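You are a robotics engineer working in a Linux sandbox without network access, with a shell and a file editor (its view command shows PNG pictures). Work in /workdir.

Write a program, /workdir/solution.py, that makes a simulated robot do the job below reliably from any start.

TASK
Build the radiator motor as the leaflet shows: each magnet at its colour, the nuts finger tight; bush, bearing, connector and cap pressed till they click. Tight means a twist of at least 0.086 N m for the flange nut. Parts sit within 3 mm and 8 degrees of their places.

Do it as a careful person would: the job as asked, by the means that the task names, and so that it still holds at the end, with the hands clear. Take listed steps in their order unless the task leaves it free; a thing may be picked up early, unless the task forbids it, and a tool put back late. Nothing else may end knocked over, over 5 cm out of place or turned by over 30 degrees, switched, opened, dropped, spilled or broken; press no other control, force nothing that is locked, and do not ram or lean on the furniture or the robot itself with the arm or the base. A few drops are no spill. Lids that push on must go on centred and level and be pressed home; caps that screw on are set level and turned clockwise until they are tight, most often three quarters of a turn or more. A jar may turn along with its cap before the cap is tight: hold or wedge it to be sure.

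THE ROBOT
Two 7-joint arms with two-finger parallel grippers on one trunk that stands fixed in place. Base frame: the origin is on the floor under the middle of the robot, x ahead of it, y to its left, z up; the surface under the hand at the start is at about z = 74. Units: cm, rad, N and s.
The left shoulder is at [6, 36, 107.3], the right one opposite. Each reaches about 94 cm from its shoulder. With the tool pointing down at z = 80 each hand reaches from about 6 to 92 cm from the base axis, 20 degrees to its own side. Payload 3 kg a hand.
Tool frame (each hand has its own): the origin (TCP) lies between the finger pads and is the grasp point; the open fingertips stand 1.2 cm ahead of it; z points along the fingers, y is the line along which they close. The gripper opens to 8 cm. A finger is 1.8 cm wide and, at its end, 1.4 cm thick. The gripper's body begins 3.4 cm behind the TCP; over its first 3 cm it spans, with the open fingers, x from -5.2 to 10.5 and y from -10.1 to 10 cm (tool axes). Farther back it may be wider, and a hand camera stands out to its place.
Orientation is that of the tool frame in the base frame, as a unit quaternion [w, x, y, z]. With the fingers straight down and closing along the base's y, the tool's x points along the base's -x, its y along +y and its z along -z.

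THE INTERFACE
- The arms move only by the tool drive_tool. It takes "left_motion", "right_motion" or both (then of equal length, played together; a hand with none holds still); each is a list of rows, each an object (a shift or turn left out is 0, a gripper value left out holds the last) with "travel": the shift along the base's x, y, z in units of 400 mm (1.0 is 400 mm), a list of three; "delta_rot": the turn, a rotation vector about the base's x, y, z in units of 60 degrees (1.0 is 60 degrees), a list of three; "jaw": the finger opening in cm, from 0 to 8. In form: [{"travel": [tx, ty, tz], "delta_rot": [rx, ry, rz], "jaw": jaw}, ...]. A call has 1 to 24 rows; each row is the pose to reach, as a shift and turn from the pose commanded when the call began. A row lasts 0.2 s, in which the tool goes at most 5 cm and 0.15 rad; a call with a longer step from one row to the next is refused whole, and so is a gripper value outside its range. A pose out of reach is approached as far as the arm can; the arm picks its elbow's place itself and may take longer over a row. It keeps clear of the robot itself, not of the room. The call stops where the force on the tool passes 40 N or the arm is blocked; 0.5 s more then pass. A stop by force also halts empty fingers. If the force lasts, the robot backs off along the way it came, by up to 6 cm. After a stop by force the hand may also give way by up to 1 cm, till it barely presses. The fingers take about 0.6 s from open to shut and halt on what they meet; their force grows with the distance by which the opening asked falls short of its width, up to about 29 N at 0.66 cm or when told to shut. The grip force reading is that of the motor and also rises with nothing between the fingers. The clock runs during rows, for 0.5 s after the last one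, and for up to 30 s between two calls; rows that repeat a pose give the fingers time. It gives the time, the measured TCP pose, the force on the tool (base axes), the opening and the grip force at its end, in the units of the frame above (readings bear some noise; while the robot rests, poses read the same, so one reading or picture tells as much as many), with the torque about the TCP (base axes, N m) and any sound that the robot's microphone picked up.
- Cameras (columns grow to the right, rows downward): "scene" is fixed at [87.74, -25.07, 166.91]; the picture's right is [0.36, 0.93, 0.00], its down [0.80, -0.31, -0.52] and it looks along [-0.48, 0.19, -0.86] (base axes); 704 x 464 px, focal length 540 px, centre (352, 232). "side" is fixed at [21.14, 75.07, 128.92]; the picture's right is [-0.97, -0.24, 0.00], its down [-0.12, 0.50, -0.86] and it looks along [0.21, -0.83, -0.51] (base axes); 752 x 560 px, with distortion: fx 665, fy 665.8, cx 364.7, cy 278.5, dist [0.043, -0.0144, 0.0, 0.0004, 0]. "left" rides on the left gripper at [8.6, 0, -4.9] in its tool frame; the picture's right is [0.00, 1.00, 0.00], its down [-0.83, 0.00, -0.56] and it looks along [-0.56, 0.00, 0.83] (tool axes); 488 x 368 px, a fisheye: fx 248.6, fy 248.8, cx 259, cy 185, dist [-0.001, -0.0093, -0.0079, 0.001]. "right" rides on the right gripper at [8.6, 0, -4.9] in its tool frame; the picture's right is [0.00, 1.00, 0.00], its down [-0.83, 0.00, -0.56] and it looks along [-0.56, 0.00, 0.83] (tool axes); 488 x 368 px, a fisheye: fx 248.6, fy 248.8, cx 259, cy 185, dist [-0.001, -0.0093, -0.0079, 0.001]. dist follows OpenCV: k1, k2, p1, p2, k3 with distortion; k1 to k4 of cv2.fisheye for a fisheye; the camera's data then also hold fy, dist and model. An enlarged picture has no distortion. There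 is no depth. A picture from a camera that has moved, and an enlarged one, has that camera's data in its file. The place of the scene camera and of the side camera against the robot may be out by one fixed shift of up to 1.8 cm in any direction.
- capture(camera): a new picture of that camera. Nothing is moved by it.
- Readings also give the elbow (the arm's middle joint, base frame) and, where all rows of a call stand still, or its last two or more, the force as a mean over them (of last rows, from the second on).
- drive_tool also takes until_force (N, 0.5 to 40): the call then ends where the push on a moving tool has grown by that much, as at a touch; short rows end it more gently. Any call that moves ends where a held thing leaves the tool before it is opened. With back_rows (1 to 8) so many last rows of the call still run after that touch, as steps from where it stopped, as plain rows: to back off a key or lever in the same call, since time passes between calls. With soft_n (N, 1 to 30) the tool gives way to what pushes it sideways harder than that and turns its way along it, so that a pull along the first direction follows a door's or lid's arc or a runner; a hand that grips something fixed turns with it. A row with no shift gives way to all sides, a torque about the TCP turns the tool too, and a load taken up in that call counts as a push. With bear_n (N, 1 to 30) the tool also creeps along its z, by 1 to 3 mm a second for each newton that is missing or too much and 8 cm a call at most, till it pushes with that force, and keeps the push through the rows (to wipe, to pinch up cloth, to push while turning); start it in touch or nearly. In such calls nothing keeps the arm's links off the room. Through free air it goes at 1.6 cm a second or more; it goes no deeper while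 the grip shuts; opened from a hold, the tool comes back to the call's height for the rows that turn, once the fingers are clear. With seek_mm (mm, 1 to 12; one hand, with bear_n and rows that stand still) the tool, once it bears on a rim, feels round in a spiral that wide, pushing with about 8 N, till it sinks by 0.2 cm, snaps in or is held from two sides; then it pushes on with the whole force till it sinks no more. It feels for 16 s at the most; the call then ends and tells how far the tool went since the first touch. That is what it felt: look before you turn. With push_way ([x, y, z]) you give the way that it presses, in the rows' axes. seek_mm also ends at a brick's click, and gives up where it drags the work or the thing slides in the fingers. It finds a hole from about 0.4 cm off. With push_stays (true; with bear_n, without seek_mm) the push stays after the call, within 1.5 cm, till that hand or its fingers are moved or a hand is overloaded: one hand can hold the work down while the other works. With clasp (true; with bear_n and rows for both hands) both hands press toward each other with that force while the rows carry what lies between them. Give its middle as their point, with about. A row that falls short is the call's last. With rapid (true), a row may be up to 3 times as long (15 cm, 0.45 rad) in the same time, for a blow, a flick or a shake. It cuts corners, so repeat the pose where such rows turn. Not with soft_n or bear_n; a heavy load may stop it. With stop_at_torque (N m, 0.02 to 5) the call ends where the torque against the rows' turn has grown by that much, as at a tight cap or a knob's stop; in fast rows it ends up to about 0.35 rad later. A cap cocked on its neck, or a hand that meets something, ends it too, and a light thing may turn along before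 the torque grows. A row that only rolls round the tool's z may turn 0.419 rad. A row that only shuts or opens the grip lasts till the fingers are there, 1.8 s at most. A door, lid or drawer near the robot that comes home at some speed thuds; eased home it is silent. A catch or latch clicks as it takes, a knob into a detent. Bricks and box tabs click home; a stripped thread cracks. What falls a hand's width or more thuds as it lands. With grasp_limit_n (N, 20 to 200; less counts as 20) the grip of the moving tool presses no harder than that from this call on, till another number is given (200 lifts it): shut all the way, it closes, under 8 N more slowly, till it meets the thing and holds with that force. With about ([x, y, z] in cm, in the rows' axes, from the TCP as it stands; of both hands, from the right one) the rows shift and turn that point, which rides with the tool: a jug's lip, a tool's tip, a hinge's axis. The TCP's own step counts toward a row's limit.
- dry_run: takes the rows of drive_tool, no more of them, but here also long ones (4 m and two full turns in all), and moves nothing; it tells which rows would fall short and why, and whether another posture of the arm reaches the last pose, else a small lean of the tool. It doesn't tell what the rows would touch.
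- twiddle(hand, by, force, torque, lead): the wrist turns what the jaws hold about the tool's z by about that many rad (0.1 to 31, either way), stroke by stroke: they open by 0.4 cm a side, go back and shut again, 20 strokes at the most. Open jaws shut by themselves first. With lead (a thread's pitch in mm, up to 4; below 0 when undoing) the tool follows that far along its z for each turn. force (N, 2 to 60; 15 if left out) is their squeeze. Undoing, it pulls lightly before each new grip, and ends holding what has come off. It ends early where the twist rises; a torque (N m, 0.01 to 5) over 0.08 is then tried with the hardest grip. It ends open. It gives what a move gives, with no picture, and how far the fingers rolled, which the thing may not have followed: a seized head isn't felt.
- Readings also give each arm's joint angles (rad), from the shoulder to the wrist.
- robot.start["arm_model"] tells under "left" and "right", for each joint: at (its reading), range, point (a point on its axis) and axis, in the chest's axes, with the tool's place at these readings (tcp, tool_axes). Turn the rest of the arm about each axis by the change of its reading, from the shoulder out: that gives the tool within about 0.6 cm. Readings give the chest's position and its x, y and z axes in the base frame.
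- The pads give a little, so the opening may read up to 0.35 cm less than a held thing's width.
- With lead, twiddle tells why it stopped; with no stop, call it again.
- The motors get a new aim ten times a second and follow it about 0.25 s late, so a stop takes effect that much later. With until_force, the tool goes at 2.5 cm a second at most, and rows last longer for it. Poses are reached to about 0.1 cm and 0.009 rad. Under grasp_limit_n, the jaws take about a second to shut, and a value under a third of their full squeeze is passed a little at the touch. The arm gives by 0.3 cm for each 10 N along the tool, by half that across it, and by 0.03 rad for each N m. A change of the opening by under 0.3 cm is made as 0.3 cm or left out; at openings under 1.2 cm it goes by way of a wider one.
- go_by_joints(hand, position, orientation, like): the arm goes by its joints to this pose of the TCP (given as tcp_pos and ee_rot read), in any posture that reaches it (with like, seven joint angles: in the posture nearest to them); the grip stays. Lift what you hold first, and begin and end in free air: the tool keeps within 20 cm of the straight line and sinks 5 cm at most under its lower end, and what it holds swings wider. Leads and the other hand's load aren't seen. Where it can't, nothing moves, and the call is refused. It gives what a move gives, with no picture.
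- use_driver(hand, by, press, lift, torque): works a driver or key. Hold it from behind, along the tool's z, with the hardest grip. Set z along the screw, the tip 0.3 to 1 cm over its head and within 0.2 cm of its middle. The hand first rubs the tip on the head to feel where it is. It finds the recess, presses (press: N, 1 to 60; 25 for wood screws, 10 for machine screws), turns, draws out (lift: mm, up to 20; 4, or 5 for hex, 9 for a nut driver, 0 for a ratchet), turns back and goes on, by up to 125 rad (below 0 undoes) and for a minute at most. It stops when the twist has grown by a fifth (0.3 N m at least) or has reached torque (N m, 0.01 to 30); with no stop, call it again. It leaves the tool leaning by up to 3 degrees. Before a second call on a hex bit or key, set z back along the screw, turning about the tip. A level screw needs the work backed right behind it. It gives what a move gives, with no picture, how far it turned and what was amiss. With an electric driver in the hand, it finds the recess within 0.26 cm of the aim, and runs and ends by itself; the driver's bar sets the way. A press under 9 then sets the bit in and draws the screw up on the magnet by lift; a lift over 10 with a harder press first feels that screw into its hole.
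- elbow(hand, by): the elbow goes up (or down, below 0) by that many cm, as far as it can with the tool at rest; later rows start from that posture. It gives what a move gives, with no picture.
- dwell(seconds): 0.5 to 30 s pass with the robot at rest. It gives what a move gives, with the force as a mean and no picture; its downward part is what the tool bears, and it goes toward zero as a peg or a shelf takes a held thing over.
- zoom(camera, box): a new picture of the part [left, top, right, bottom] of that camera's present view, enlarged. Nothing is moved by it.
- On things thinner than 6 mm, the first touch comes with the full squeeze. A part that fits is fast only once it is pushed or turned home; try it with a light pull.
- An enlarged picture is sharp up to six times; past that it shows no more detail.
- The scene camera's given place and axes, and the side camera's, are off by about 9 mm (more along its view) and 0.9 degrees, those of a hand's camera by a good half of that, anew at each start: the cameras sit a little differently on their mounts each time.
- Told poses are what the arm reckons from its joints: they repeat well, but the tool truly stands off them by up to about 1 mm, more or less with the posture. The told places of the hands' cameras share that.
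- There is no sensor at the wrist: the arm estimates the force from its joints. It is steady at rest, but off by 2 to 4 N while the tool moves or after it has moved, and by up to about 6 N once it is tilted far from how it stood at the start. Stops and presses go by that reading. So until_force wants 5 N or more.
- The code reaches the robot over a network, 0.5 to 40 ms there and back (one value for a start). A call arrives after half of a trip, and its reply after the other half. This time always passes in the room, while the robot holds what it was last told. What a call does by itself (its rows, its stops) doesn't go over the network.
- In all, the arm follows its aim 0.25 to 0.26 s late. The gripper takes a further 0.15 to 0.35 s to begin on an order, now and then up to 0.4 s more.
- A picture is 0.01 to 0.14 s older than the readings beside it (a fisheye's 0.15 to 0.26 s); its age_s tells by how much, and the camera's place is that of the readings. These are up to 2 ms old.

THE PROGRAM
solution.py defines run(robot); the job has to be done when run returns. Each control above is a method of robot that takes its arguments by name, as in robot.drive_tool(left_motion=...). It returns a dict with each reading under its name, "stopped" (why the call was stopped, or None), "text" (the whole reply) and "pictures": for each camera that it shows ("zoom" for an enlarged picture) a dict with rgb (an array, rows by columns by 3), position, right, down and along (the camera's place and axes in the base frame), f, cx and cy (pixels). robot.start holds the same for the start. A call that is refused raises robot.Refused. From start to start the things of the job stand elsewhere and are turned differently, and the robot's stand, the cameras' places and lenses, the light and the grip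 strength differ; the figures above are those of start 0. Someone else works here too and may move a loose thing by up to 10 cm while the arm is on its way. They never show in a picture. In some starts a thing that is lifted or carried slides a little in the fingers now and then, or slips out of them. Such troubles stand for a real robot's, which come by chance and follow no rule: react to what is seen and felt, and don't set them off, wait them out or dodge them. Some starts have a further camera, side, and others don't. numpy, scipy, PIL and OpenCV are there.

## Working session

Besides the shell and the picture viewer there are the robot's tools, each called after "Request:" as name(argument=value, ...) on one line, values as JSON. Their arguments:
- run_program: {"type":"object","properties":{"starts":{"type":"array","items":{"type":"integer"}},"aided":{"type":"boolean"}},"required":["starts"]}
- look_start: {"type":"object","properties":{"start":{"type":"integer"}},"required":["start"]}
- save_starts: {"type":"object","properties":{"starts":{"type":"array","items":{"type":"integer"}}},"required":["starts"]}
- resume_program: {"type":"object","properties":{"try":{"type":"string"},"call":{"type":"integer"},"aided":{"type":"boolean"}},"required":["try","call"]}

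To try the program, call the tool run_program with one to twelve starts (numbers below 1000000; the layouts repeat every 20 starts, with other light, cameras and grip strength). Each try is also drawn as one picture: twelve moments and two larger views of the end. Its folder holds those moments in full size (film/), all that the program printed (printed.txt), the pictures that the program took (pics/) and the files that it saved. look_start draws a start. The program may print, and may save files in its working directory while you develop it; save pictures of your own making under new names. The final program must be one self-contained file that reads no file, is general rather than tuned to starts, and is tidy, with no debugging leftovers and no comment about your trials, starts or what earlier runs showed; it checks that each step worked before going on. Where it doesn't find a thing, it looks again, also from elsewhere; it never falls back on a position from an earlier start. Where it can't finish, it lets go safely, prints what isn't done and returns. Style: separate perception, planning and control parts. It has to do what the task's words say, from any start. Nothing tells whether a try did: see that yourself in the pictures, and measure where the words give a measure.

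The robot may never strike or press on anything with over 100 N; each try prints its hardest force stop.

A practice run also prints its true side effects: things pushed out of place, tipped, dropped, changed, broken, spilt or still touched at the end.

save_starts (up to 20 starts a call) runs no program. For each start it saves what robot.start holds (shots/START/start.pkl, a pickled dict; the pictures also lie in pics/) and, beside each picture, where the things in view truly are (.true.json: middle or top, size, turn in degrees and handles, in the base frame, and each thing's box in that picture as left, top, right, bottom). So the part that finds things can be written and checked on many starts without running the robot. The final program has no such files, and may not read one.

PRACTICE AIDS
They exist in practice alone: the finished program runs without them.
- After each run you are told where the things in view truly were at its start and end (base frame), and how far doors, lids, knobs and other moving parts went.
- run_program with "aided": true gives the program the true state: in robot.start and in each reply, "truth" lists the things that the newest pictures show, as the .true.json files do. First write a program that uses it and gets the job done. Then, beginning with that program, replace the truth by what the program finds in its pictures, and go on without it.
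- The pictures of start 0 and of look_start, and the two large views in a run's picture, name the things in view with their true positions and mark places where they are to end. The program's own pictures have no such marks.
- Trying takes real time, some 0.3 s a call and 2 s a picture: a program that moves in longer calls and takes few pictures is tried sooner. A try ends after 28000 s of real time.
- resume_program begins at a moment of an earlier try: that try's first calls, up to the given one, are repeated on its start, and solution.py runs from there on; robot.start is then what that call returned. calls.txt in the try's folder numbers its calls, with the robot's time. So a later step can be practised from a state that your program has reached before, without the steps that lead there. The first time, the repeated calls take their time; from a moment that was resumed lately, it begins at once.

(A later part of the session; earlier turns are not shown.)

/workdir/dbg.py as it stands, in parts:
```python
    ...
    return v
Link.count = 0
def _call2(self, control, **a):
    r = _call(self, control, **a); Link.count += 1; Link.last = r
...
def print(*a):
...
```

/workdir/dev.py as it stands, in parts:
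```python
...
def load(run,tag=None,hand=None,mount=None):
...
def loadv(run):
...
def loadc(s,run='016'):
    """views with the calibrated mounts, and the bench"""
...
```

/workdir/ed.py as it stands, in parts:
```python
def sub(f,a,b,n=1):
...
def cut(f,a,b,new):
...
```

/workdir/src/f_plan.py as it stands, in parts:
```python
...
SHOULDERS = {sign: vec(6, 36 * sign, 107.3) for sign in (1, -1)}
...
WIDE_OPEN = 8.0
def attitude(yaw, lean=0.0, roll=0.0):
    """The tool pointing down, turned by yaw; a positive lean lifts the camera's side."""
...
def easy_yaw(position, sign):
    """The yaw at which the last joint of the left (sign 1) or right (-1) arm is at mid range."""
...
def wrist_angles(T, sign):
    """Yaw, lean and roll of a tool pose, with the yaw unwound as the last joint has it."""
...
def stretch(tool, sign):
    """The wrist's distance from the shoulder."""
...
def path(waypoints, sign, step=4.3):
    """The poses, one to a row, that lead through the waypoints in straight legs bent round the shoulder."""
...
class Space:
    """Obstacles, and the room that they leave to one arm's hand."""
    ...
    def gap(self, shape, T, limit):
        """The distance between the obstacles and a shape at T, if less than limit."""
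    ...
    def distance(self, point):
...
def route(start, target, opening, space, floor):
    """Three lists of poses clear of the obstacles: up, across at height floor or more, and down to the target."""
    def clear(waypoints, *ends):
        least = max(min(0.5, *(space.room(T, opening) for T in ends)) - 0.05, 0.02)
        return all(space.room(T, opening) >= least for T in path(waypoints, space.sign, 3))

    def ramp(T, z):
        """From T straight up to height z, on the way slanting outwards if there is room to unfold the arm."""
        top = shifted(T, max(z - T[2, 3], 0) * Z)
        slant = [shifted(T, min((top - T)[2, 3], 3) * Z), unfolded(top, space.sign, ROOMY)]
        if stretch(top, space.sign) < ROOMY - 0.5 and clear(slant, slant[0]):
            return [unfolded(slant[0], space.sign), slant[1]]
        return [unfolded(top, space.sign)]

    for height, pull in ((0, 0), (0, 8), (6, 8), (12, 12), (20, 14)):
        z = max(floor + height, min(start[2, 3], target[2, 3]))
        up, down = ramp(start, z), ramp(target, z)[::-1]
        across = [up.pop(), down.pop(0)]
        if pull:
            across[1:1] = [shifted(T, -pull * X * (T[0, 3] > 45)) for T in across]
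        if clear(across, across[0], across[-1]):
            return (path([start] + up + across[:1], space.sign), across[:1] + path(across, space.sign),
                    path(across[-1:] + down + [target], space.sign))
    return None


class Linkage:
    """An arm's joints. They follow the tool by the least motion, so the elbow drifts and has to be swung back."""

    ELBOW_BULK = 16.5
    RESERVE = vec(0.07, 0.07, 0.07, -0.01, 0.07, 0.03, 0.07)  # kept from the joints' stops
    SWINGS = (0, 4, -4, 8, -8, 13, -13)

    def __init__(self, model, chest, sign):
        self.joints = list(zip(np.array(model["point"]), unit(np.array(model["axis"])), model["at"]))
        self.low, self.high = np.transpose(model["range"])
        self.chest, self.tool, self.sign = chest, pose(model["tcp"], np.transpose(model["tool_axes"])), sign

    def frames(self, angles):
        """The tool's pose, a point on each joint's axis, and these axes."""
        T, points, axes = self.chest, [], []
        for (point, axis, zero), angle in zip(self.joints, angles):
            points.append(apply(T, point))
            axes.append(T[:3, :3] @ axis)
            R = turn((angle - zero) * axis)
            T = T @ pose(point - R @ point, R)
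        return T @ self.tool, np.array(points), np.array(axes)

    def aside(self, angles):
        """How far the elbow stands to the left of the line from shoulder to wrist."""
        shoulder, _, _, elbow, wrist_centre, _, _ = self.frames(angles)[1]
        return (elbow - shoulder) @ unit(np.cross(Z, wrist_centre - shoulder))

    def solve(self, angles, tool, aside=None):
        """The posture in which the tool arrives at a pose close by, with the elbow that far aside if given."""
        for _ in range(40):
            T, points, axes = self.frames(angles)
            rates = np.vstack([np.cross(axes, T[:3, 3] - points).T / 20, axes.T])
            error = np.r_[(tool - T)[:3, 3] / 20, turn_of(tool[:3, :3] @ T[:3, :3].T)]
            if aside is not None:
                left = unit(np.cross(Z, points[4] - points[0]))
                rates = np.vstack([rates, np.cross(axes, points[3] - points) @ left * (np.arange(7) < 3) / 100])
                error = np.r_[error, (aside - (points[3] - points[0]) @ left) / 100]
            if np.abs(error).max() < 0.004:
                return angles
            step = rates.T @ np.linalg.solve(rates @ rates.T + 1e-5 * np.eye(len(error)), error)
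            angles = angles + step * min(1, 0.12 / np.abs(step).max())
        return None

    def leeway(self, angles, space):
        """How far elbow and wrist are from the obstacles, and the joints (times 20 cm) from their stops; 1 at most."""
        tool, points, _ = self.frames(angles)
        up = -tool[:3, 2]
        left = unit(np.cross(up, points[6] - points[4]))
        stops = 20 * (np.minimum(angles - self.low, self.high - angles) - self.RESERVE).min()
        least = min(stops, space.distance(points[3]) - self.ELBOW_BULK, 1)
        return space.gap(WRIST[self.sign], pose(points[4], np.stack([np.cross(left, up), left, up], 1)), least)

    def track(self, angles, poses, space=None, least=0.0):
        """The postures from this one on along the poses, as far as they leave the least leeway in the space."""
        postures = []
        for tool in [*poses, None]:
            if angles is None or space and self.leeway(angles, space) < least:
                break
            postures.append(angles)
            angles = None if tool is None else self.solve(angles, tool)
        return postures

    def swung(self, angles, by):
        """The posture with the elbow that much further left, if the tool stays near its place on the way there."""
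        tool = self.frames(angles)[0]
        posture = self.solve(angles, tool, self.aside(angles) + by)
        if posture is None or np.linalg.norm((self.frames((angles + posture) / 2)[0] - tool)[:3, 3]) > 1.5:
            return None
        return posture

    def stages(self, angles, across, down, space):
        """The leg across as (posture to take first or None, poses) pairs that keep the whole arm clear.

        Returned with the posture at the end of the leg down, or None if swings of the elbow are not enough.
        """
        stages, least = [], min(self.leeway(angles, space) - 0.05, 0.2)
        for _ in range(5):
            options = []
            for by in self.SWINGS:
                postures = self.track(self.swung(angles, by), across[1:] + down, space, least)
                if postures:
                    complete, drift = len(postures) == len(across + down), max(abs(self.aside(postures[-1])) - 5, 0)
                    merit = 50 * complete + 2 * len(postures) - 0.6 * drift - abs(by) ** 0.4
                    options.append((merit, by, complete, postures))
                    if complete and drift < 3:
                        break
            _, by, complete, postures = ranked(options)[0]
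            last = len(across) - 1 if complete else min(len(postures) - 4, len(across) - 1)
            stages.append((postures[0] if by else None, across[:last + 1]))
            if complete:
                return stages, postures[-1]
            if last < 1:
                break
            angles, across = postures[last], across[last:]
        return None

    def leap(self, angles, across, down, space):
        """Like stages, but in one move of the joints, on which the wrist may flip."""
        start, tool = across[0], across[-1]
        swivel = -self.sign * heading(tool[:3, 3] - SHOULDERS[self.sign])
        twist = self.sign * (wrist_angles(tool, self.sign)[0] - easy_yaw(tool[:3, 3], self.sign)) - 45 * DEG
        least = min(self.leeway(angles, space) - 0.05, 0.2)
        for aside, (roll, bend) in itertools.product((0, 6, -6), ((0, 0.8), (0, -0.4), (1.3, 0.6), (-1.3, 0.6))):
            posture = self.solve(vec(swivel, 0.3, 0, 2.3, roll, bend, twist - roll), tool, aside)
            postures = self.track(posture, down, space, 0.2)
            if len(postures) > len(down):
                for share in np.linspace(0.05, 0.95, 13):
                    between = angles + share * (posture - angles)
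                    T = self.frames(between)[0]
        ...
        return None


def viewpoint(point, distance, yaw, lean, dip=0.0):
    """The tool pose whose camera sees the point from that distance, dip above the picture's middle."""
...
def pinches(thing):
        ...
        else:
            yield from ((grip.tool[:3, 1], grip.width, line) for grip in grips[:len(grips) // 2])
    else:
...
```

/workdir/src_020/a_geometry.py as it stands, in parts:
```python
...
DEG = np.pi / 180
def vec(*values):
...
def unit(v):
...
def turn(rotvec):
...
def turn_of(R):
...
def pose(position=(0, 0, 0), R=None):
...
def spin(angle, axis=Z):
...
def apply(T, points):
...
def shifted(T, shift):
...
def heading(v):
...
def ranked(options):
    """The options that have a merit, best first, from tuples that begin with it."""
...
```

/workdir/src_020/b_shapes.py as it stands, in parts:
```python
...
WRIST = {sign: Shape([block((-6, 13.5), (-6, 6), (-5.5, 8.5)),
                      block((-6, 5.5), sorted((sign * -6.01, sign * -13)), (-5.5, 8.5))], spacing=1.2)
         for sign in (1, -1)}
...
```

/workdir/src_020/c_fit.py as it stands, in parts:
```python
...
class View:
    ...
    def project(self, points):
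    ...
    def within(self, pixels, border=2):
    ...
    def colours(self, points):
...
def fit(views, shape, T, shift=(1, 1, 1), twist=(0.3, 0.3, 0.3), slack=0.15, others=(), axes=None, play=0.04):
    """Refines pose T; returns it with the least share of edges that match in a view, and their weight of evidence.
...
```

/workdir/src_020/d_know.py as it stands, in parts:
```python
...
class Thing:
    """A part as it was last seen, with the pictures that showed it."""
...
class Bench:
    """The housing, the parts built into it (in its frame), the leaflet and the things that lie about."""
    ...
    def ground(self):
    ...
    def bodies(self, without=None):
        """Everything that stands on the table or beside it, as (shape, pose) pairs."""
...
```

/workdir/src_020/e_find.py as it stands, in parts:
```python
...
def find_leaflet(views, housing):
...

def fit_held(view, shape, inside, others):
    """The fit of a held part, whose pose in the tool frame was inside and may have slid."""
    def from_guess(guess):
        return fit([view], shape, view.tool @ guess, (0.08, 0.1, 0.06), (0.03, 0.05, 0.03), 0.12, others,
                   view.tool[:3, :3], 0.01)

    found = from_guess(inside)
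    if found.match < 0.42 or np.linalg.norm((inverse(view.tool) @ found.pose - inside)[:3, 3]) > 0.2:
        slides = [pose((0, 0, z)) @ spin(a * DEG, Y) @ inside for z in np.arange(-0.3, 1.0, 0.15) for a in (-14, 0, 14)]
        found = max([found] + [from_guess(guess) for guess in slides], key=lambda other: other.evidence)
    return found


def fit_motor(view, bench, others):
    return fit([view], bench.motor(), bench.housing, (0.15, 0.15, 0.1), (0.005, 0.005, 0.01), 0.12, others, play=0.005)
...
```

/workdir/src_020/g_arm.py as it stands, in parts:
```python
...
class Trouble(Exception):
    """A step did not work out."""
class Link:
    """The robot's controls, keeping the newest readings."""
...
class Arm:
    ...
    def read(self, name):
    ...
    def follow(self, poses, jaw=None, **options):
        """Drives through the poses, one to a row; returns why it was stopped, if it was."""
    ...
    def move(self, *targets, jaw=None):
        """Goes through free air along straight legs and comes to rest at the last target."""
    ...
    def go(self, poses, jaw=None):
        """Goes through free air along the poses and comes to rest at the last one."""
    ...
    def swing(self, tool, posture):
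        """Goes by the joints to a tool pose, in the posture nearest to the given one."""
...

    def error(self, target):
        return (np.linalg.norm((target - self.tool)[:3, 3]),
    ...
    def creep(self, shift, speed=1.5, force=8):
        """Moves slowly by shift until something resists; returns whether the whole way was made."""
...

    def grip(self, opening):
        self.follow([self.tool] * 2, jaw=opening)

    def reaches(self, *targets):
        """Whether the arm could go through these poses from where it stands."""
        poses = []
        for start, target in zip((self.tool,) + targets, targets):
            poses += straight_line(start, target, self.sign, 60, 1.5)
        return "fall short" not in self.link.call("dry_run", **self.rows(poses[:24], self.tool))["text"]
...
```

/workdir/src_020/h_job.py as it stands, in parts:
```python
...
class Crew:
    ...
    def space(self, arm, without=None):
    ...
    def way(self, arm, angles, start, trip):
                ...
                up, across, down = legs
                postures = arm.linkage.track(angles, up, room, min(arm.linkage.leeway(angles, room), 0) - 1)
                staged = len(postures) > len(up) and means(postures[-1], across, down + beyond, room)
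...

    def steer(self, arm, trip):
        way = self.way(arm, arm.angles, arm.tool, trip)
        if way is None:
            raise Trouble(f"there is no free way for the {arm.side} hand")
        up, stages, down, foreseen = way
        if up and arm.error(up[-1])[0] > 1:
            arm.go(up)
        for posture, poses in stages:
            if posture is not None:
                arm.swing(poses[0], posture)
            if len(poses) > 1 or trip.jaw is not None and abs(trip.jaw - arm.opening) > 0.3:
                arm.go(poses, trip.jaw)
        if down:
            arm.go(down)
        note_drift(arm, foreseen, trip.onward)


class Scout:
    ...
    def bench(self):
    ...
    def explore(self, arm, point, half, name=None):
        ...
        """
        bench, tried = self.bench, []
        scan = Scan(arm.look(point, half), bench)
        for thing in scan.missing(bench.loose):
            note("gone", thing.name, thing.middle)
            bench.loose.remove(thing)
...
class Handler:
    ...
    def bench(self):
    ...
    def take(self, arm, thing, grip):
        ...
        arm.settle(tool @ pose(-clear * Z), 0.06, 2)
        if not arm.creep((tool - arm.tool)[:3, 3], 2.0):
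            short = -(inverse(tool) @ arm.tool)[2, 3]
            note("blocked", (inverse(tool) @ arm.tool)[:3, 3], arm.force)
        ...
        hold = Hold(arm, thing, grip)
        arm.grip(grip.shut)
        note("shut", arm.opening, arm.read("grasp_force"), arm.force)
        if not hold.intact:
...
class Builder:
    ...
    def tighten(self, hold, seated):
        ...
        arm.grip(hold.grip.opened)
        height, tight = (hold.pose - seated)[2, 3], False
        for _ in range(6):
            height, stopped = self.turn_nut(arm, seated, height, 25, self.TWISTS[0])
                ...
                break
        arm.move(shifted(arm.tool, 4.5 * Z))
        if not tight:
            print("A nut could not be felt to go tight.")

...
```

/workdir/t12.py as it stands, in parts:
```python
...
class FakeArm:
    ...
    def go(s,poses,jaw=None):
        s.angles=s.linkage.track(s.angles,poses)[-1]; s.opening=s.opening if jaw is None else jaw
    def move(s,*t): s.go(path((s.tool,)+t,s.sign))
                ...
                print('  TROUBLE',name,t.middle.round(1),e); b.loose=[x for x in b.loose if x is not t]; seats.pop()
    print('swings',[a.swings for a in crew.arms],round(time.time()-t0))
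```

```bash
cd /workdir && grep -E "bench" runs/020_start7[1347]/notes.txt | cut -c1-200; cat > t17.py <<'E'
from dev import *
import re
# where the mat's front edge is seen, in the housing's frame
for run in ('020_start71','020_start73','020_start74','020_start77','020_start78','019_start50','019_start52','019_start59'):
    V=loadv(run); l=[l for l in open(f'runs/{run}/notes.txt') if ' bench ' in l][0]
    h=np.array(l.split('[')[2].split(']')[0].split(),float); H=pose(h[:3],turn(h[3:]*DEG))
    out=[]
    for i,v in enumerate(V):
        if v.tag not in('confirm','inspect') or v.eye[0]<h[0]-16: continue
        ys=np.arange(-34,34,0.1); P=apply(H,np.stack([0*ys-17,ys,0*ys],1)); px=v.project(P); ok=v.within(px,25)
        if ok.sum()<15: continue
        ds=np.arange(-0.4,0.41,0.02); prof=[v.colours(P[ok]+d*H[:3,0]).mean(1) for d in ds]
        g=np.abs(np.diff(np.median(prof,1))); out.append((round(ds[g.argmax()]+.01,2),round(ys[ok].mean())))
    print(run,h[5],out)
E
python3 t17.py
```

```text
runs/020_start71/notes.txt:[39 v9] bench [47.18  3.01 74.85  0.    0.   -0.02] [65.39  2.93 74.4   0.    0.    8.84] [ 0.01 -0.17 -0.01] [1.5707963267948966, 4.71238898038469]
runs/020_start73/notes.txt:[38 v9] bench [52.18 -2.   74.98  0.    0.    0.16] [71.59 -2.71 74.53  0.    0.   -1.98] [ 0.04 -0.06  0.08] [1.5707963267948966, 4.71238898038469]
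runs/020_start74/notes.txt:[36 v9] bench [51.97  3.24 75.01  0.    0.   -0.03] [71.14  4.   74.56  0.    0.   -7.54] [-0.08  0.26  0.17] [1.5707963267948966, 4.71238898038469]
runs/020_start77/notes.txt:[36 v9] bench [52.21 -2.02 74.98  0.    0.    0.05] [72.06 -6.27 74.53  0.    0.   12.91] [ 0.12 -0.    0.05] [1.5707963267948966, 4.71238898038469]
020_start71 -0.02 [(np.float64(0.03), 9), (np.float64(0.17), 5), (np.float64(0.03), 15), (np.float64(0.05), 14), (np.float64(-0.35), 5), (np.float64(0.05), 7), (np.float64(-0.03), -12)]
020_start73 0.16 [(np.float64(0.03), 6), (np.float64(0.15), 25), (np.float64(0.19), 27), (np.float64(-0.29), -6), (np.float64(0.03), -28)]
020_start74 -0.03 [(np.float64(0.07), 25), (np.float64(0.05), -9), (np.float64(0.03), 8), (np.float64(0.11), 9)]
020_start77 0.05 [(np.float64(0.11), 31), (np.float64(0.05), 18), (np.float64(0.01), -8)]
020_start78 -0.11 [(np.float64(0.03), 19), (np.float64(0.05), 16), (np.float64(0.03), -7)]
019_start50 -0.08 [(np.float64(0.05), 5), (np.float64(-0.01), 18), (np.float64(-0.09), 15), (np.float64(0.03), 7), (np.float64(0.11), -10)]
019_start52 0.05 [(np.float64(0.07), 5), (np.float64(0.03), 9), (np.float64(-0.31), -10), (np.float64(0.27), -4)]
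019_start59 0.22 [(np.float64(-0.29), 8), (np.float64(0.07), 7), (np.float64(-0.15), -16), (np.float64(0.11), 14), (np.float64(0.23), -7), (np.float64(0.25), -6), (np.float64(0.21), -7)]
```

```bash
cd /workdir && grep -E "^\[(5[4-9][0-9]|6[0-9][0-9]|7[0-4][0-9]) " runs/020_start73/notes.txt | grep -vE "twiddle|motor|held|down 0|no way" | cut -c1-190 | head -70; grep -E "^\[(27[0-9]|28[0-9]|29[0-9]) " runs/020_start73/notes.txt | cut -c1-190
```

```text
[541 v134] CHECK shield [-0.05 -0.03  0.03  0.07 -0.55  0.46] 0.58
[541 v134] >> Fitted: shield.
[542 v134] swung left [23.6, 25.19, 132.6] [ 0.46  0.43  0.23  2.05 -0.15  0.68  1.05] [-0. -0. -0.  0.  0.  0. -0.] [0.04 0.  ]
[547 v136] found nut [ 39.2 -18.   75.4] t0 0.68;
[547 v136] top nut [ 39.21 -18.03  74.97   0.     0.    -0.23] 0
[551 v137] two nut [ 39.2  -18.02  74.97   0.     0.     0.1 ] [-0.01  0.01 -0.    0.    0.    0.34] 0.79
[554 v137] at grasp [-0.03  0.02  0.09] [ 0.7 -0.2  2.7] [60.1 -0.   0. ]
[555 v137] shut 1.13 39.8 [ 0.9 -0.2  2.6]
[561 v138] gone nut [ 47.96 -12.07  75.42]
[562 v139] found nut [ 42.5 -22.3  75.4] t0 0.66;
[562 v139] top nut [ 42.53 -22.32  74.97   0.     0.    36.09] 0
[566 v140] two nut [ 42.53 -22.32  74.97   0.     0.    36.15] [-0.   -0.01 -0.01  0.    0.    0.06] 0.77
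[569 v140] at grasp [ 0.    0.01 -0.03] [-1.1 -1.   1.1] [36.15 -0.    0.  ]
[570 v140] shut 1.11 40.3 [-1.5 -1.3  1.4]
[592 v143] CHECK nut [  0.04   0.01   0.     1.43   0.27 -11.26] 0.61
[592 v143] >> Fitted: nut.
[596 v145] found nut [ 49.  -35.2  75.4] t0 0.55;
[596 v145] top nut [ 49.02 -35.22  74.98   0.     0.     3.8 ] 0
[600 v146] two nut [ 49.02 -35.21  74.98   0.     0.     3.94] [-0.    0.    0.01  0.    0.    0.15] 0.63
[606 v146] at grasp [ 0.06  0.01 -0.03] [-1.4 -1.7  1.1] [63.94 -0.    0.  ]
[607 v146] shut 1.1 39.4 [-1.4 -1.6  1.2]
[635 v149] CHECK nut [-0.07  0.01  0.08 -1.4   0.79 -3.03] 0.74
[635 v149] >> Fitted: nut.
[640 v151] found nut [ 33.5 -29.4  74.5] t177 0.79;
[640 v151] top nut [ 33.46 -29.41  74.94 165.73  68.79   3.87] 177
[642 v151] stand up -9.86 1.21 [-13.98  39.99   1.43] [ 40.26 -31.26  76.76] [ 90. -32.   0.]
[645 v152] two nut [ 33.47 -29.4   74.84 165.61  68.68   4.14] [ 0.   -0.01  0.1  -0.21  0.1   0.04] 0.91
[647 v152] at grasp [-0.   -0.02  0.  ] [-1.5 -0.5  4.1] [-14.03  39.76   1.41]
[648 v152] shut 1.46 39.6 [-1.4 -0.5  4.1]
[650 v152] >> The nut has to be taken again: the fingers did not close on it as planned.
[656 v154] found nut [ 33.5 -29.4  74.5] t178 0.79;
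[656 v154] top nut [ 33.47 -29.4   74.94 173.78  46.74   3.34] 178
[658 v154] stand up -10.01 1.21 [150.79 -23.99  -1.64] [ 40.92 -28.89  76.62] [60. 44.  0.]
[662 v155] two nut [  33.46  -29.43   74.93 -174.43  -40.43    0.8 ] [-0.03  0.02  0.    1.53 -2.32  4.03] 0.73
[665 v155] blocked [ 0.    0.03 -0.62] [-1.7 -1.3  4.7]
[666 v155] >> The nut has to be taken again: the fingers met something on their way down.
[672 v157] found nut [ 33.5 -29.4  74.5] t178 0.79;
[672 v157] top nut [  33.46  -29.4    74.94 -177.98  -23.47   -3.35] 178
[674 v157] stand up -9.7 1.21 [15.17 40.    0.22] [ 40.26 -31.23  76.76] [ 90. -32.   0.]
[677 v158] two nut [  33.47  -29.4    74.85 -178.35  -23.23   -4.29] [ 0.    0.    0.1  -0.44  0.54  0.17] 0.92
[679 v158] at grasp [ 0.02  0.02 -0.01] [-0.7 -1.1  1. ] [14.62 39.46 -0.34]
[680 v158] shut 1.43 39.8 [-0.7 -1.1  0.9]
[682 v158] swung right [13.89, -30.43, 138.52] [ 1.58  0.11 -1.32  2.6   0.09  1.21 -0.09] [-0.1  -0.03  0.1  -0.   -0.02 -0.    0.03] [0.05 0.01]
[683 v158] >> The nut has to be taken again: the right arm was stopped: stopped in row 12 (right hand): the arm was blocked (forearm on something outside); the commanded pose is now the meas
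[685 v158] swung right [10.6, -43.31, 138.81] [ 1.11 -0.26 -1.1   2.86 -0.36  0.36 -0.78] [-0.02  0.01  0.02  0.    0.04 -0.01 -0.03] [0.04 0.01]
[687 v158] swung right [9.89, -36.79, 139.71] [ 0.44 -0.14 -0.29  2.87  0.32  0.34 -1.38] [ 0.  0.  0.  0.  0. -0. -0.] [0.05 0.  ]
[690 v158] put down [ 0.02  0.02 -0.02] [-1.  -0.1  1.9]
[697 v160] found nut [ 40.3 -30.3  75.7] t95 0.60;
[697 v160] top nut [  40.5   -30.72   75.69   22.81 -114.54 -102.07] 95
[699 v160] stand up 0.23 1.56 [119.81  48.     0.  ] [ 40.26 -31.06  76.62] [ 90. -28.   0.]
[702 v161] two nut [  40.51  -30.74   75.68   23.   -117.37  -99.97] [ 0.01 -0.01 -0.02  2.52 -0.62  0.09] 0.67
[704 v161] stand up -0.01 1.56 [119.51  48.     0.  ] [ 40.26 -31.08  76.62] [ 90. -28.   0.]
[708 v162] two nut [  40.5   -30.76   75.61   22.8  -117.12 -100.43] [ 0.   -0.07 -0.01 -0.38 -0.15 -0.03] 0.63
[711 v162] at grasp [ 0.01 -0.04 -0.01] [ 0.8 -1.7  0.4] [119.26  47.65  -0.08]
[712 v162] shut 1.36 36.0 [ 0.9 -1.6  0.3]
[714 v162] swung right [11.1, -29.61, 138.89] [-0.86 -0.1   1.35  2.76 -1.18  0.8  -0.58] [ 0.02  0.02 -0.02 -0.   -0.01  0.02  0.01] [0.04 0.  ]
[717 v162] put down [ 0.04 -0.06  0.08] [-0.3  0.5  2.7]
[724 v164] found nut [ 40.2 -30.4  75.4] t0 0.60;
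[724 v164] top nut [ 40.22 -30.4   74.98   0.     0.     4.86] 0
[728 v165] two nut [ 40.23 -30.41  74.97   0.     0.     4.8 ] [ 0.   -0.01 -0.01  0.    0.   -0.05] 0.69
[730 v165] at grasp [ 0.03 -0.   -0.06] [0.7 0.1 2.6] [64.8 -0.   0. ]
[731 v165] shut 1.1 39.8 [0.6 0.  2.6]
[734 v165] swung right [9.82, -35.31, 139.68] [ 0.14 -0.14  0.02  2.86  0.01  0.41 -0.97] [ 0. -0.  0.  0. -0. -0.  0.] [0.03 0.  ]
[272 v76] motor [ 0.04 -0.04  0.   -0.11  0.02 -0.06] 0.63
[272 v76] CHECK armature [-0.02  0.02  0.03 -0.11  0.03  0.  ] 0.65
[272 v76] >> Fitted: armature.
[277 v77] found plate [56.5 12.1 75.8] t0 0.65;
[278 v78] top plate [  55.39   12.01   75.06   -0.     -0.   -176.58] 0
[282 v79] two plate [  55.38   11.97   75.09   -0.     -0.   -176.59] [ 0.01  0.04  0.03  0.    0.   -0.  ] 0.04
[282 v79] >> The plate has to be taken again: the plate is not where it was.
[286 v80] found plate [54.6 17.3 75.8] t0 0.68;
[289 v81] found plate [54.6 17.4 75.8] t0 0.65;
[290 v82] top plate [  53.52   17.3    75.06   -0.     -0.   -177.18] 0
[294 v83] two plate [  53.52   17.31   75.04   -0.     -0.   -177.16] [ 0.   -0.02 -0.02  0.    0.    0.02] 0.68
[297 v83] at grasp [ 0.02  0.03 -0.04] [ 4.  -1.3  1.3] [ 2.84 -0.    0.  ]
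[298 v83] shut 0.33 40.0 [ 2.9 -0.6 -0.5]
```

```bash
cd /workdir && python3 - <<'E'
from ed import *
cut('f_plan.py','class Linkage:','def viewpoint(','''class Linkage:
    """An arm's joints. They follow the tool by the least motion, so the elbow drifts and has to be swung back."""

    ELBOW_BULK = 15.5
    RESERVE = vec(0.07, 0.07, 0.07, -0.01, 0.07, 0.03, 0.07)  # kept from the joints' stops
    # The third joint rolls the upper arm. The further it is turned, the harder the elbow's way is to foresee.
    MOST_ROLL, ROLLS = 1.1, (0, 0.35, -0.35, 0.7, -0.7, 1.0, -1.0)

    def __init__(self, model, chest, sign):
        self.joints = list(zip(np.array(model["point"]), unit(np.array(model["axis"])), model["at"]))
        self.low, self.high = np.transpose(model["range"])
        self.chest, self.tool, self.sign = chest, pose(model["tcp"], np.transpose(model["tool_axes"])), sign

    def frames(self, angles):
        """The tool's pose, a point on each joint's axis, and these axes."""
        T, points, axes = self.chest, [], []
        for (point, axis, zero), angle in zip(self.joints, angles):
            points.append(apply(T, point))
            axes.append(T[:3, :3] @ axis)
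            R = turn((angle - zero) * axis)
            T = T @ pose(point - R @ point, R)
        return T @ self.tool, np.array(points), np.array(axes)

    def solve(self, angles, tool, roll=None):
        """The posture in which the tool arrives at a pose close by, with the upper arm at that roll if given."""
        free = np.ones(7)
        if roll is not None:
            angles, free[2] = angles + (roll - angles[2]) * vec(-1, 0, 1, 0, 0, 0, 0), 0
        for _ in range(40):
            T, points, axes = self.frames(angles)
            error = np.r_[(tool - T)[:3, 3] / 20, turn_of(tool[:3, :3] @ T[:3, :3].T)]
            if np.abs(error).max() < 0.004:
                return angles
            rates = np.vstack([np.cross(axes, T[:3, 3] - points).T / 20, axes.T]) * free
            step = rates.T @ np.linalg.solve(rates @ rates.T + 1e-5 * np.eye(6), error)
            angles = angles + step * min(1, 0.12 / np.abs(step).max())
            free *= (self.low < angles) & (angles < self.high)
            angles = np.clip(angles, self.low, self.high)
        return None

    def leeway(self, angles, space):
        """How far the joints (times 20 cm) are from their limits, and elbow and wrist from the obstacles."""
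        tool, points, _ = self.frames(angles)
        up = -tool[:3, 2]
        left = unit(np.cross(up, points[6] - points[4]))
        stops = np.minimum(angles - self.low, self.high - angles) - self.RESERVE
        wrist_pose = pose(points[4], np.stack([np.cross(left, up), left, up], 1))
        return np.r_[20 * stops, 20 * (self.MOST_ROLL - abs(angles[2])), space.distance(points[3]) - self.ELBOW_BULK,
                     space.gap(WRIST[self.sign], wrist_pose, 1)]

    def track(self, angles, poses, space, had, slack=0.4):
        """The postures from this one on along the poses, while no leeway gets tight and less than it has been."""
        postures = []
        for tool in [*poses, None]:
            leeway = None if angles is None else self.leeway(angles, space)
            if leeway is None or (leeway < np.minimum(had, 0.6) - slack).any():
                break
            postures.append(angles)
            angles, had = None if tool is None else self.solve(angles, tool), np.maximum(had, leeway)
        return postures

    def swings(self, angles, roll):
        """Postures that take the upper arm to a roll while the tool stays near its place; None if there are none."""
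        tool, postures = self.frames(angles)[0], [angles]
        for value in np.linspace(angles[2], roll, int(abs(roll - angles[2]) / 0.75) + 2)[1:]:
            posture = self.solve(postures[-1], tool, value)
            if posture is None or np.linalg.norm((self.frames((postures[-1] + posture) / 2)[0] - tool)[:3, 3]) > 1.5:
                return None
            postures.append(posture)
        return postures[1:]

    def stages(self, angles, across, down, space):
        """The leg across as (postures to take first, poses) pairs that keep the whole arm clear.

        Returned with the posture at the end of the leg down, or None if swings of the elbow are not enough.
        """
        stages = []
        for _ in range(5):
            options, had = [], self.leeway(angles, space)
            for roll in (None, *self.ROLLS):
                swings = [] if roll is None else self.swings(angles, roll)
                postures = swings is not None and self.track([angles, *swings][-1], across[1:] + down, space, had)
                if postures:
                    complete, drift = len(postures) == len(across + down), max(abs(postures[-1][2]) - 0.4, 0)
                    merit = 50 * complete + 2 * len(postures) - 10 * drift - 1.5 * len(swings)
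                    options.append((merit, swings, complete, postures))
                    if complete and drift < 0.15:
                        break
            _, swings, complete, postures = ranked(options)[0]
            last = len(across) - 1 if complete else min(len(postures) - 3, len(across) - 1)
            stages.append((swings, across[:last + 1]))
            if complete:
                return stages, postures[-1]
            if last < 1:
                break
            angles, across = postures[last], across[last:]
        return None

    def leap(self, angles, across, down, space):
        """Like stages, but in one move of the joints, on which the wrist may flip."""
        start, tool = across[0], across[-1]
        swivel = -self.sign * heading(tool[:3, 3] - SHOULDERS[self.sign])
        twist = self.sign * (wrist_angles(tool, self.sign)[0] - easy_yaw(tool[:3, 3], self.sign)) - 45 * DEG
        least = np.minimum(self.leeway(angles, space), 0.6) - 0.4
        for roll, (aside, bend) in itertools.product(self.ROLLS[:5], ((0, 0.8), (0, -0.4), (1.3, 0.6), (-1.3, 0.6))):
            posture = self.solve(vec(swivel, 0.3, 0, 2.3, aside, bend, twist - aside), tool, roll)
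            postures = self.track(posture, down, space, 1)
            if len(postures) > len(down):
                for share in np.linspace(0.05, 0.95, 13):
                    between = angles + share * (posture - angles)
                    T = self.frames(between)[0]
                    stray = (T - start - share * (tool - start))[:3, 3]
                    if (stray[2] < -2 or np.linalg.norm(stray) > 16 or (self.leeway(between, space) < least).any()
                            or space.room(T, WIDE_OPEN, 3) < 3):
                        break
                else:
                    return [([posture], [tool])], postures[-1]
        return None


''')
sub('f_plan.py','''    def clear(waypoints, *ends):
        least = max(min(0.5, *(space.room(T, opening) for T in ends)) - 0.05, 0.02)
        return all(space.room(T, opening) >= least for T in path(waypoints, space.sign, 3))
''','''    def clear(waypoints):
        """Whether the hand has room all the way, once it is out of a tight place at the start."""
        had, last = space.room(waypoints[0], opening), space.room(waypoints[-1], opening)
        for T in path(waypoints, space.sign, 3):
            room = space.room(T, opening)
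            if room < min(had, max(last, 0.07), 0.5) - 0.05:
                return False
            had = max(had, room)
        return True
''')
sub('f_plan.py',"clear(slant, slant[0])","clear(slant)")
sub('f_plan.py',"clear(across, across[0], across[-1])","clear(across)")
sub('f_plan.py',"yield from ((grip.tool[:3, 1], grip.width, line) for grip in grips[:len(grips) // 2])",
"""for grip in grips[:len(grips) // 2]:
                yield grip.tool[:3, 1], 2 * high[0] if thing.tilt > 60 * DEG else grip.width, line""")
sub('h_job.py',"postures = arm.linkage.track(angles, up, room, min(arm.linkage.leeway(angles, room), 0) - 1)","postures = arm.linkage.track(angles, up, room, arm.linkage.leeway(angles, room), 2.1)")
cut('h_job.py','    def steer(self, arm, trip):','        if down:\n','''    def steer(self, arm, trip):
        """Makes a trip; the way across is planned anew from the posture in which the arm gets to its height."""
        for _ in range(2):
            way = self.way(arm, arm.angles, arm.tool, trip)
            if way is None:
                raise Trouble(f"there is no free way for the {arm.side} hand")
            up, stages, down, foreseen = way
            if not up or arm.error(up[-1])[0] < 1:
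                break
            arm.go(up)
        for postures, poses in stages:
            for posture in postures:
                arm.swing(poses[0], posture)
            if len(poses) > 1 or trip.jaw is not None and abs(trip.jaw - arm.opening) > 0.3:
                arm.go(poses, trip.jaw)
''')
sub('h_job.py','''        height, tight = (hold.pose - seated)[2, 3], False
''','''        height, tight, wrist_roll = (hold.pose - seated)[2, 3], False, arm.angles[6]
''')
sub('h_job.py','''        arm.move(shifted(arm.tool, 4.5 * Z))
        if not tight''','''        arm.move(shifted(arm.tool, 4.5 * Z))
        arm.unwind(wrist_roll)
        if not tight''')
sub('g_arm.py','''    def error(self, target):''','''    def unwind(self, angle):
        """Rolls the tool about its z till the last joint is back near that angle."""
        axis = self.linkage.frames(self.angles)[2][6]
        by = 0.85 * (angle - self.angles[6]) * np.sign(axis @ self.tool[:3, 2])
        self.follow([self.tool @ spin(a) for a in np.linspace(0, by, int(abs(by) / 0.25) + 2)[1:]])

    def error(self, target):''')
sub('g_arm.py','''    def grip(self, opening):
        self.follow([self.tool] * 2, jaw=opening)
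''','''    def grip(self, opening):
        self.follow([self.tool] * 2, jaw=opening)

    def grasp(self, opening):
        """Closes the fingers gently till they meet a part, then at full strength."""
        for limit in (20, 200):
            self.follow([self.tool] * 2, jaw=opening, grasp_limit_n=limit)
''')
sub('h_job.py',"        arm.grip(grip.shut)\n","        arm.grasp(grip.shut)\n")
sub('h_job.py',"        if not arm.creep((tool - arm.tool)[:3, 3], 2.0):\n            short","        if not arm.creep((tool - arm.tool)[:3, 3], 1.3):\n            short")
sub('h_job.py','''        bench, tried = self.bench, []
''','''        bench, tried = self.bench, []
        for thing in bench.loose:
            thing.views = []
''')
cut('e_find.py','def fit_held(','def fit_motor','''def fit_held(view, shape, inside, others):
    """The fit of a held part whose pose in the tool frame was inside, unless it has clearly slid from there."""
    def fitted(T):
        return fit([view], shape, T, (0.1, 0.1, 0.08), (0.03, 0.06, 0.05), 0.12, others, view.tool[:3, :3], 0.01)

    slides = itertools.product((-0.6, -0.3, 0, 0.3, 0.6), (-0.25, 0.1, 0.45, 0.8), (-13, 0, 13))
    slid = max((fitted(view.tool @ pose((x, 0, z)) @ spin(a * DEG, Y) @ inside) for x, z, a in slides),
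               key=lambda found: found.evidence)
    found = fitted(view.tool @ inside)
    return fitted(slid.pose) if slid.evidence > 1.25 * found.evidence + 5 else found


''')
sub('/workdir/dbg.py',"Link.count = 0\n","Link.count = 0; Link.last = {}\n")
s=open('/workdir/t12.py').read()
s=s.replace("s.angles=s.linkage.track(s.angles,poses)[-1];","s.angles=functools.reduce(lambda q,T: (lambda r: q if r is None else r)(s.linkage.solve(q,T)),poses,s.angles); s.most=max(getattr(s,'most',0),abs(s.angles[2]));")
s=s.replace("[a.swings for a in crew.arms]","[a.swings for a in crew.arms],[round(a.most,2) for a in crew.arms]")
open('/workdir/t12.py','w').write(s)
E
time sh t12.sh
```

```text
== 20 [51.98 -2.  ]
no way left [42.601 10.835 87.084] [37.611 14.057 79.533] [  0.012 -28.      0.   ] [ 0.544  0.28   0.099  2.226 -0.15   1.121 -0.13 ]
no way left [42.601 10.835 87.084] [37.951 14.057 79.533] [  0.012 -28.      0.   ] [ 0.544  0.28   0.099  2.226 -0.15   1.121 -0.13 ]
  ...5
leap 5 left [38. 14. 80.] [  0. -32.   0.]
leap 5 left [38. 14. 80.] [  0. -32.   0.]
leap 5 left [39. 14. 79.] [-180.   52.    0.]
leap 5 left [38. 14. 80.] [  0. -32.   0.]
leap 5 left [38. 14. 80.] [  0. -32.   0.]
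leap 5 left [39. 14. 79.] [-180.   52.    0.]
leap 5 left [39. 14. 79.] [-180.   52.    0.]
no way right [ 40.236 -14.016  76.365] [ 39.376 -14.372  78.462] [210.  52.   0.] [ 0.797  0.395 -0.216  2.487  0.461  0.553 -2.982]
swings [5, 3] [np.float64(0.98), np.float64(0.63)] 36
== 21 [47.1  -2.04]
swings [0, 3] [np.float64(0.44), np.float64(0.67)] 20
== 22 [52.17 -1.94]
no way left [42.604  8.729 87.245] [38.05 12.06 79.79] [  0.019 -24.      0.   ] [ 0.63   0.305  0.051  2.181 -0.136  1.14  -0.144]
no way left [42.604  8.729 87.245] [38.085 12.06  79.702] [  0.019 -28.      0.   ] [ 0.63   0.305  0.051  2.181 -0.136  1.14  -0.144]
  ...9
swings [2, 5] [np.float64(0.62), np.float64(0.73)] 29
== 23 [47.22  2.98]
swings [4, 7] [np.float64(0.65), np.float64(0.72)] 32
== 24 [47.    3.12]
swings [3, 4] [np.float64(0.53), np.float64(1.11)] 15
== 25 [52.14 -1.95]
swings [3, 2] [np.float64(0.76), np.float64(0.6)] 28
== 26 [ 52.04 -11.99]
swings [0, 1] [np.float64(0.53), np.float64(0.7)] 19
== 27 [47.1   8.01]
no way left [30.401 46.092 77.338] [34.58  13.31  79.448] [ 30. -20.   0.] [ 0.041  0.23  -0.547  2.832  1.124  0.714 -2.956]
no way left [30.401 46.092 77.338] [34.3   13.662 79.448] [ -0. -20.   0.] [ 0.041  0.23  -0.547  2.832  1.124  0.714 -2.956]
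swings [2, 2] [np.float64(0.65), np.float64(0.64)] 10
== 28 [47.06  3.11]
no way right [37.277 -9.372 87.298] [ 33.093 -11.785  79.714] [-29.995 -28.      0.   ] [ 0.721  0.197  0.025  2.345 -0.126  1.083 -0.142]
no way right [37.277 -9.372 87.298] [ 32.799 -11.615  79.714] [-29.995 -28.      0.   ] [ 0.721  0.197  0.025  2.345 -0.126  1.083 -0.142]
  ...24
Traceback (most recent call last):
  File "/workdir/t12.py", line 39, in <module>
    g,sd=hd.plan(arm,t,seats); hd.approach(arm,t,g); arm.move(t.pose@g.tool); arm.opening=g.width
                               ~~~~~~~~~~~^^^^^^^^^
  File "ALL", line 2258, in approach
  File "ALL", line 2252, in trip_to_grip
AttributeError: 'NoneType' object has no attribute 'tool'
real	2m13.730s
user	3m42.109s
sys	0m0.492s
```

```bash
cd /workdir && cat > t13.py <<'E'
from dev import *
start=pickle.load(open('shots/10/start.pkl','rb'))
def why(s,side,q,p,ang,on=3.5,roll=None):
    sg=1 if side=='left' else -1
    V,H=loadc(s); b=Bench(H,find_leaflet([V[0],V[5]],H).pose)
    b.loose=[Thing(*a) for a in pickle.load(open(f'cache/loose{s}.pkl','rb'))]
    L=Linkage(start['arm_model'][side],pose(start['chest position']),sg); q=np.array(q)
    T=pose(p,attitude(*np.array(ang)*DEG)); S=L.frames(q)[0]
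    legs=route(S,T,2,Space(b.bodies(),sg),H[2,3]+12); print('legs',legs and [len(l) for l in legs])
    if not legs: return
    rows=sum(legs,[])+path([T,T@pose(on*Z)],sg); room=Space(b.bodies()+b.ground(),sg)
    if roll is not None: q=L.swings(q,roll)[-1]
    for t in rows:
        q=L.solve(q,t)
        if q is None: print('none'); break
        print('  ',t[:3,3].round(1),q.round(2),np.minimum(L.leeway(q,room),9).round(1),round(stretch(t,sg),1))
if __name__=='__main__':
    why(28,'right',[0.721,0.197,0.025,2.345,-0.126,1.083,-0.142],[33.093,-11.785,79.714],[-30,-28,0])
    why(20,'left',[0.544,0.28,0.099,2.226,-0.15,1.121,-0.13],[37.611,14.057,79.533],[0,-28,0])
E
python3 t13.py
```

```text
legs [0, 15, 7]
   [37.3 -9.4 87.3] [ 0.72  0.2   0.02  2.35 -0.13  1.08 -0.14] [9. 9. 9. 9. 9. 9. 9. 9. 9. 1.] 42.8
   [37.  -9.5 87.3] [ 0.71  0.16  0.02  2.4  -0.07  1.   -0.09] [9. 9. 9. 9. 9. 9. 9. 9. 9. 1.] 41.2
   [36.8 -9.6 87.3] [ 0.7   0.12  0.01  2.46 -0.02  0.92 -0.03] [9. 9. 9. 9. 9. 9. 9. 9. 9. 1.] 39.5
   [36.5 -9.7 87.2] [0.7  0.08 0.01 2.52 0.02 0.82 0.04] [9. 9. 9. 9. 9. 9. 9. 9. 9. 1.] 37.6
   [36.3 -9.8 87.2] [0.7  0.04 0.   2.58 0.05 0.73 0.11] [9. 9. 9. 9. 9. 9. 9. 9. 9. 1.] 35.7
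   [36.  -9.9 87.2] [0.7  0.01 0.   2.64 0.07 0.63 0.21] [9.  9.  9.  8.1 9.  9.  9.  9.  9.  1. ] 33.9
   [ 35.8 -10.   87.2] [ 0.71 -0.02  0.01  2.7   0.06  0.53  0.33] [9.  9.  9.  6.9 9.  9.  9.  9.  9.  1. ] 32.1
   [ 35.5 -10.1  87.1] [ 0.7  -0.04  0.02  2.75  0.    0.43  0.49] [9.  9.  9.  5.9 9.  9.  9.  9.  9.  1. ] 30.5
   [ 35.3 -10.2  87.1] [ 0.69 -0.06  0.03  2.8  -0.1   0.35  0.7 ] [9. 9. 9. 5. 9. 9. 9. 9. 9. 1.] 29.0
   [ 35.  -10.3  87.1] [ 0.64 -0.07  0.06  2.83 -0.3   0.29  0.98] [9.  9.  9.  4.4 9.  9.  9.  9.  9.  1. ] 27.9
   [ 34.7 -10.4  87.1] [ 0.58 -0.07  0.11  2.84 -0.55  0.27  1.31] [9.  9.  9.  4.2 9.  9.  9.  9.  9.  1. ] 27.0
   [ 34.7 -10.3  87.1] [ 0.54 -0.07  0.16  2.82 -0.78  0.3   1.63] [9.  9.  9.  4.6 9.  9.  7.5 9.  9.  1. ] 26.8
   [ 34.6 -10.2  87. ] [ 0.53 -0.07  0.19  2.8  -0.92  0.36  1.89] [9.  9.  9.  5.  9.  9.  2.3 9.  9.  1. ] 26.8
   [ 34.2 -10.4  87. ] [ 0.22 -0.08  0.56  2.79 -0.96  0.43  2.08] [ 9.   9.   9.   5.1  9.   9.  -1.4  9.   9.   1. ] 26.8
   [ 33.7 -10.8  87. ] [-0.38 -0.22  1.25  2.81 -0.74  0.41  2.08] [ 9.   9.   9.   4.7  9.   9.  -1.4 -2.9  9.   1. ] 27.0
   [ 33.6 -11.   86.1] [-0.52 -0.25  1.39  2.82 -0.73  0.36  2.08] [ 9.   9.   9.   4.5  9.   9.  -1.4 -5.7  9.   1. ] 26.8
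   [ 33.4 -11.3  84.8] [-0.69 -0.29  1.56  2.83 -0.7   0.3   2.08] [ 9.   9.   9.   4.3  9.   9.  -1.4 -9.3  9.   1. ] 26.7
   [ 33.2 -11.6  83.5] [-0.81 -0.34  1.7   2.84 -0.66  0.24  2.08] [  9.    9.    9.    4.2   9.    9.   -1.4 -12.    9.    1. ] 26.6
   [ 33.1 -11.8  82.7] [-0.87 -0.37  1.76  2.84 -0.65  0.2   2.08] [  9.    9.    9.    4.2   9.    9.   -1.4 -13.3   9.    1. ] 26.5
   [ 33.1 -11.8  81.5] [-0.96 -0.41  1.87  2.83 -0.62  0.16  2.08] [  9.    9.    9.    4.3   9.    9.   -1.4 -15.3   9.    1. ] 26.8
   [ 33.1 -11.8  80.8] [-1.01 -0.44  1.92  2.83 -0.6   0.13  2.08] [  9.    9.    9.    4.4   9.    9.   -1.4 -16.4   9.    1. ] 27.0
   [ 33.1 -11.8  79.7] [-1.06 -0.48  1.99  2.82 -0.57  0.09  2.08] [  9.    9.    9.    4.5   9.    9.   -1.4 -17.8   9.    1. ] 27.4
   [ 33.7 -12.1  78.5] [-1.14 -0.54  2.06  2.81 -0.56  0.04  2.08] [  9.    9.    9.    4.8   9.    9.   -1.4 -19.2   9.    1. ] 27.9
   [ 34.  -12.3  77.7] [-1.19 -0.57  2.1   2.79 -0.56  0.01  2.08] [  9.    9.    9.    5.    9.    9.   -1.4 -20.    9.    1. ] 28.2
   [ 34.5 -12.6  76.6] [-1.24 -0.61  2.15  2.78 -0.55 -0.03  2.08] [  9.    9.    9.    5.4   9.    9.   -1.4 -20.9   9.    1. ] 28.7
legs [0, 12, 7]
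   [42.6 10.9 87.1] [ 0.54  0.28  0.1   2.23 -0.15  1.12 -0.13] [9. 9. 9. 9. 9. 9. 9. 9. 9. 1.] 46.1
   [42.4 10.9 87.1] [ 0.53  0.23  0.1   2.3  -0.1   1.01 -0.09] [9. 9. 9. 9. 9. 9. 9. 9. 9. 1.] 44.1
   [42.2 11.  87. ] [ 0.52  0.18  0.09  2.37 -0.06  0.9  -0.05] [9. 9. 9. 9. 9. 9. 9. 9. 9. 1.] 42.0
   [42. 11. 87.] [ 0.52  0.14  0.09  2.45 -0.03  0.78 -0.01] [9. 9. 9. 9. 9. 9. 9. 9. 9. 1.] 39.9
   [41.8 11.1 87. ] [ 0.52  0.1   0.09  2.52 -0.    0.66  0.05] [9. 9. 9. 9. 9. 9. 9. 9. 9. 1.] 37.7
   [41.6 11.1 87. ] [ 0.52  0.07  0.09  2.59 -0.    0.53  0.13] [9. 9. 9. 9. 9. 9. 9. 9. 9. 1.] 35.6
   [41.4 11.2 86.9] [ 0.53  0.05  0.08  2.65 -0.03  0.4   0.24] [9.  9.  9.  7.9 9.  9.  9.  9.  9.  1. ] 33.6
   [41.2 11.3 86.9] [ 0.54  0.03  0.06  2.71 -0.14  0.27  0.42] [9.  9.  9.  6.7 9.  9.  9.  9.  9.  1. ] 31.7
   [41.  11.3 86.9] [ 0.55  0.03  0.01  2.75 -0.43  0.17  0.74] [9. 9. 9. 6. 9. 9. 9. 9. 9. 1.] 30.1
   [40.9 11.4 86.9] [ 0.58  0.04 -0.07  2.73 -0.92  0.13  1.25] [9.  9.  9.  6.3 9.  9.  9.  9.  9.  1. ] 28.8
   [40.7 11.4 86.8] [ 0.61  0.05 -0.11  2.69 -1.35  0.15  1.73] [9.  9.  9.  7.1 9.  9.  5.6 9.  9.  1. ] 27.7
   [40.5 11.5 86.8] [ 0.64  0.04 -0.1   2.67 -1.59  0.24  2.07] [ 9.   9.   9.   7.5  9.   9.  -1.2  9.   9.   1. ] 27.0
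   [39.9 12.  86. ] [-0.87  0.31  1.4   2.69 -1.73  0.51  2.08] [ 9.   9.   9.   7.1  9.   9.  -1.4 -6.   9.   1. ] 26.4
   [39.  12.8 84.7] [-0.94  0.54  1.43  2.73 -1.85  0.72  2.08] [ 9.   9.   9.   6.4  9.   9.  -1.4 -6.7  9.   1. ] 25.6
   [38.1 13.6 83.3] [-0.96  0.69  1.41  2.76 -1.94  0.85  2.08] [ 9.   9.   9.   5.7  9.   9.  -1.4 -6.3  9.   1. ] 24.9
   [37.6 14.1 82.5] [-0.97  0.76  1.4   2.78 -1.99  0.91  2.08] [ 9.   9.   9.   5.4  9.   9.  -1.4 -5.9  9.   1. ] 24.5
   [37.6 14.1 81.3] [-0.94  0.83  1.35  2.77 -2.04  0.97  2.08] [ 9.   9.   9.   5.5  9.   9.  -1.4 -5.   9.   1. ] 24.9
   [37.6 14.1 80.6] [-0.93  0.87  1.32  2.77 -2.08  1.    2.08] [ 9.   9.   9.   5.6  9.   9.  -1.4 -4.4  9.   1. ] 25.3
   [37.6 14.1 79.5] [-0.91  0.93  1.28  2.76 -2.12  1.04  2.08] [ 9.   9.   9.   5.8  9.   9.  -1.4 -3.6  9.   1. ] 25.7
   [38.3 14.1 78.3] [-0.88  0.96  1.23  2.73 -2.16  1.05  2.08] [ 9.   9.   9.   6.3  9.   9.  -1.4 -2.6  9.   1. ] 26.8
   [38.7 14.1 77.5] [-0.86  0.97  1.2   2.71 -2.18  1.05  2.08] [ 9.   9.   9.   6.7  9.   9.  -1.4 -1.9  9.   1. ] 27.4
   [39.3 14.1 76.4] [-0.84  1.    1.16  2.69 -2.22  1.06  2.08] [ 9.   9.   9.   7.2  9.   9.  -1.4 -1.2  9.   1. ] 28.4
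```

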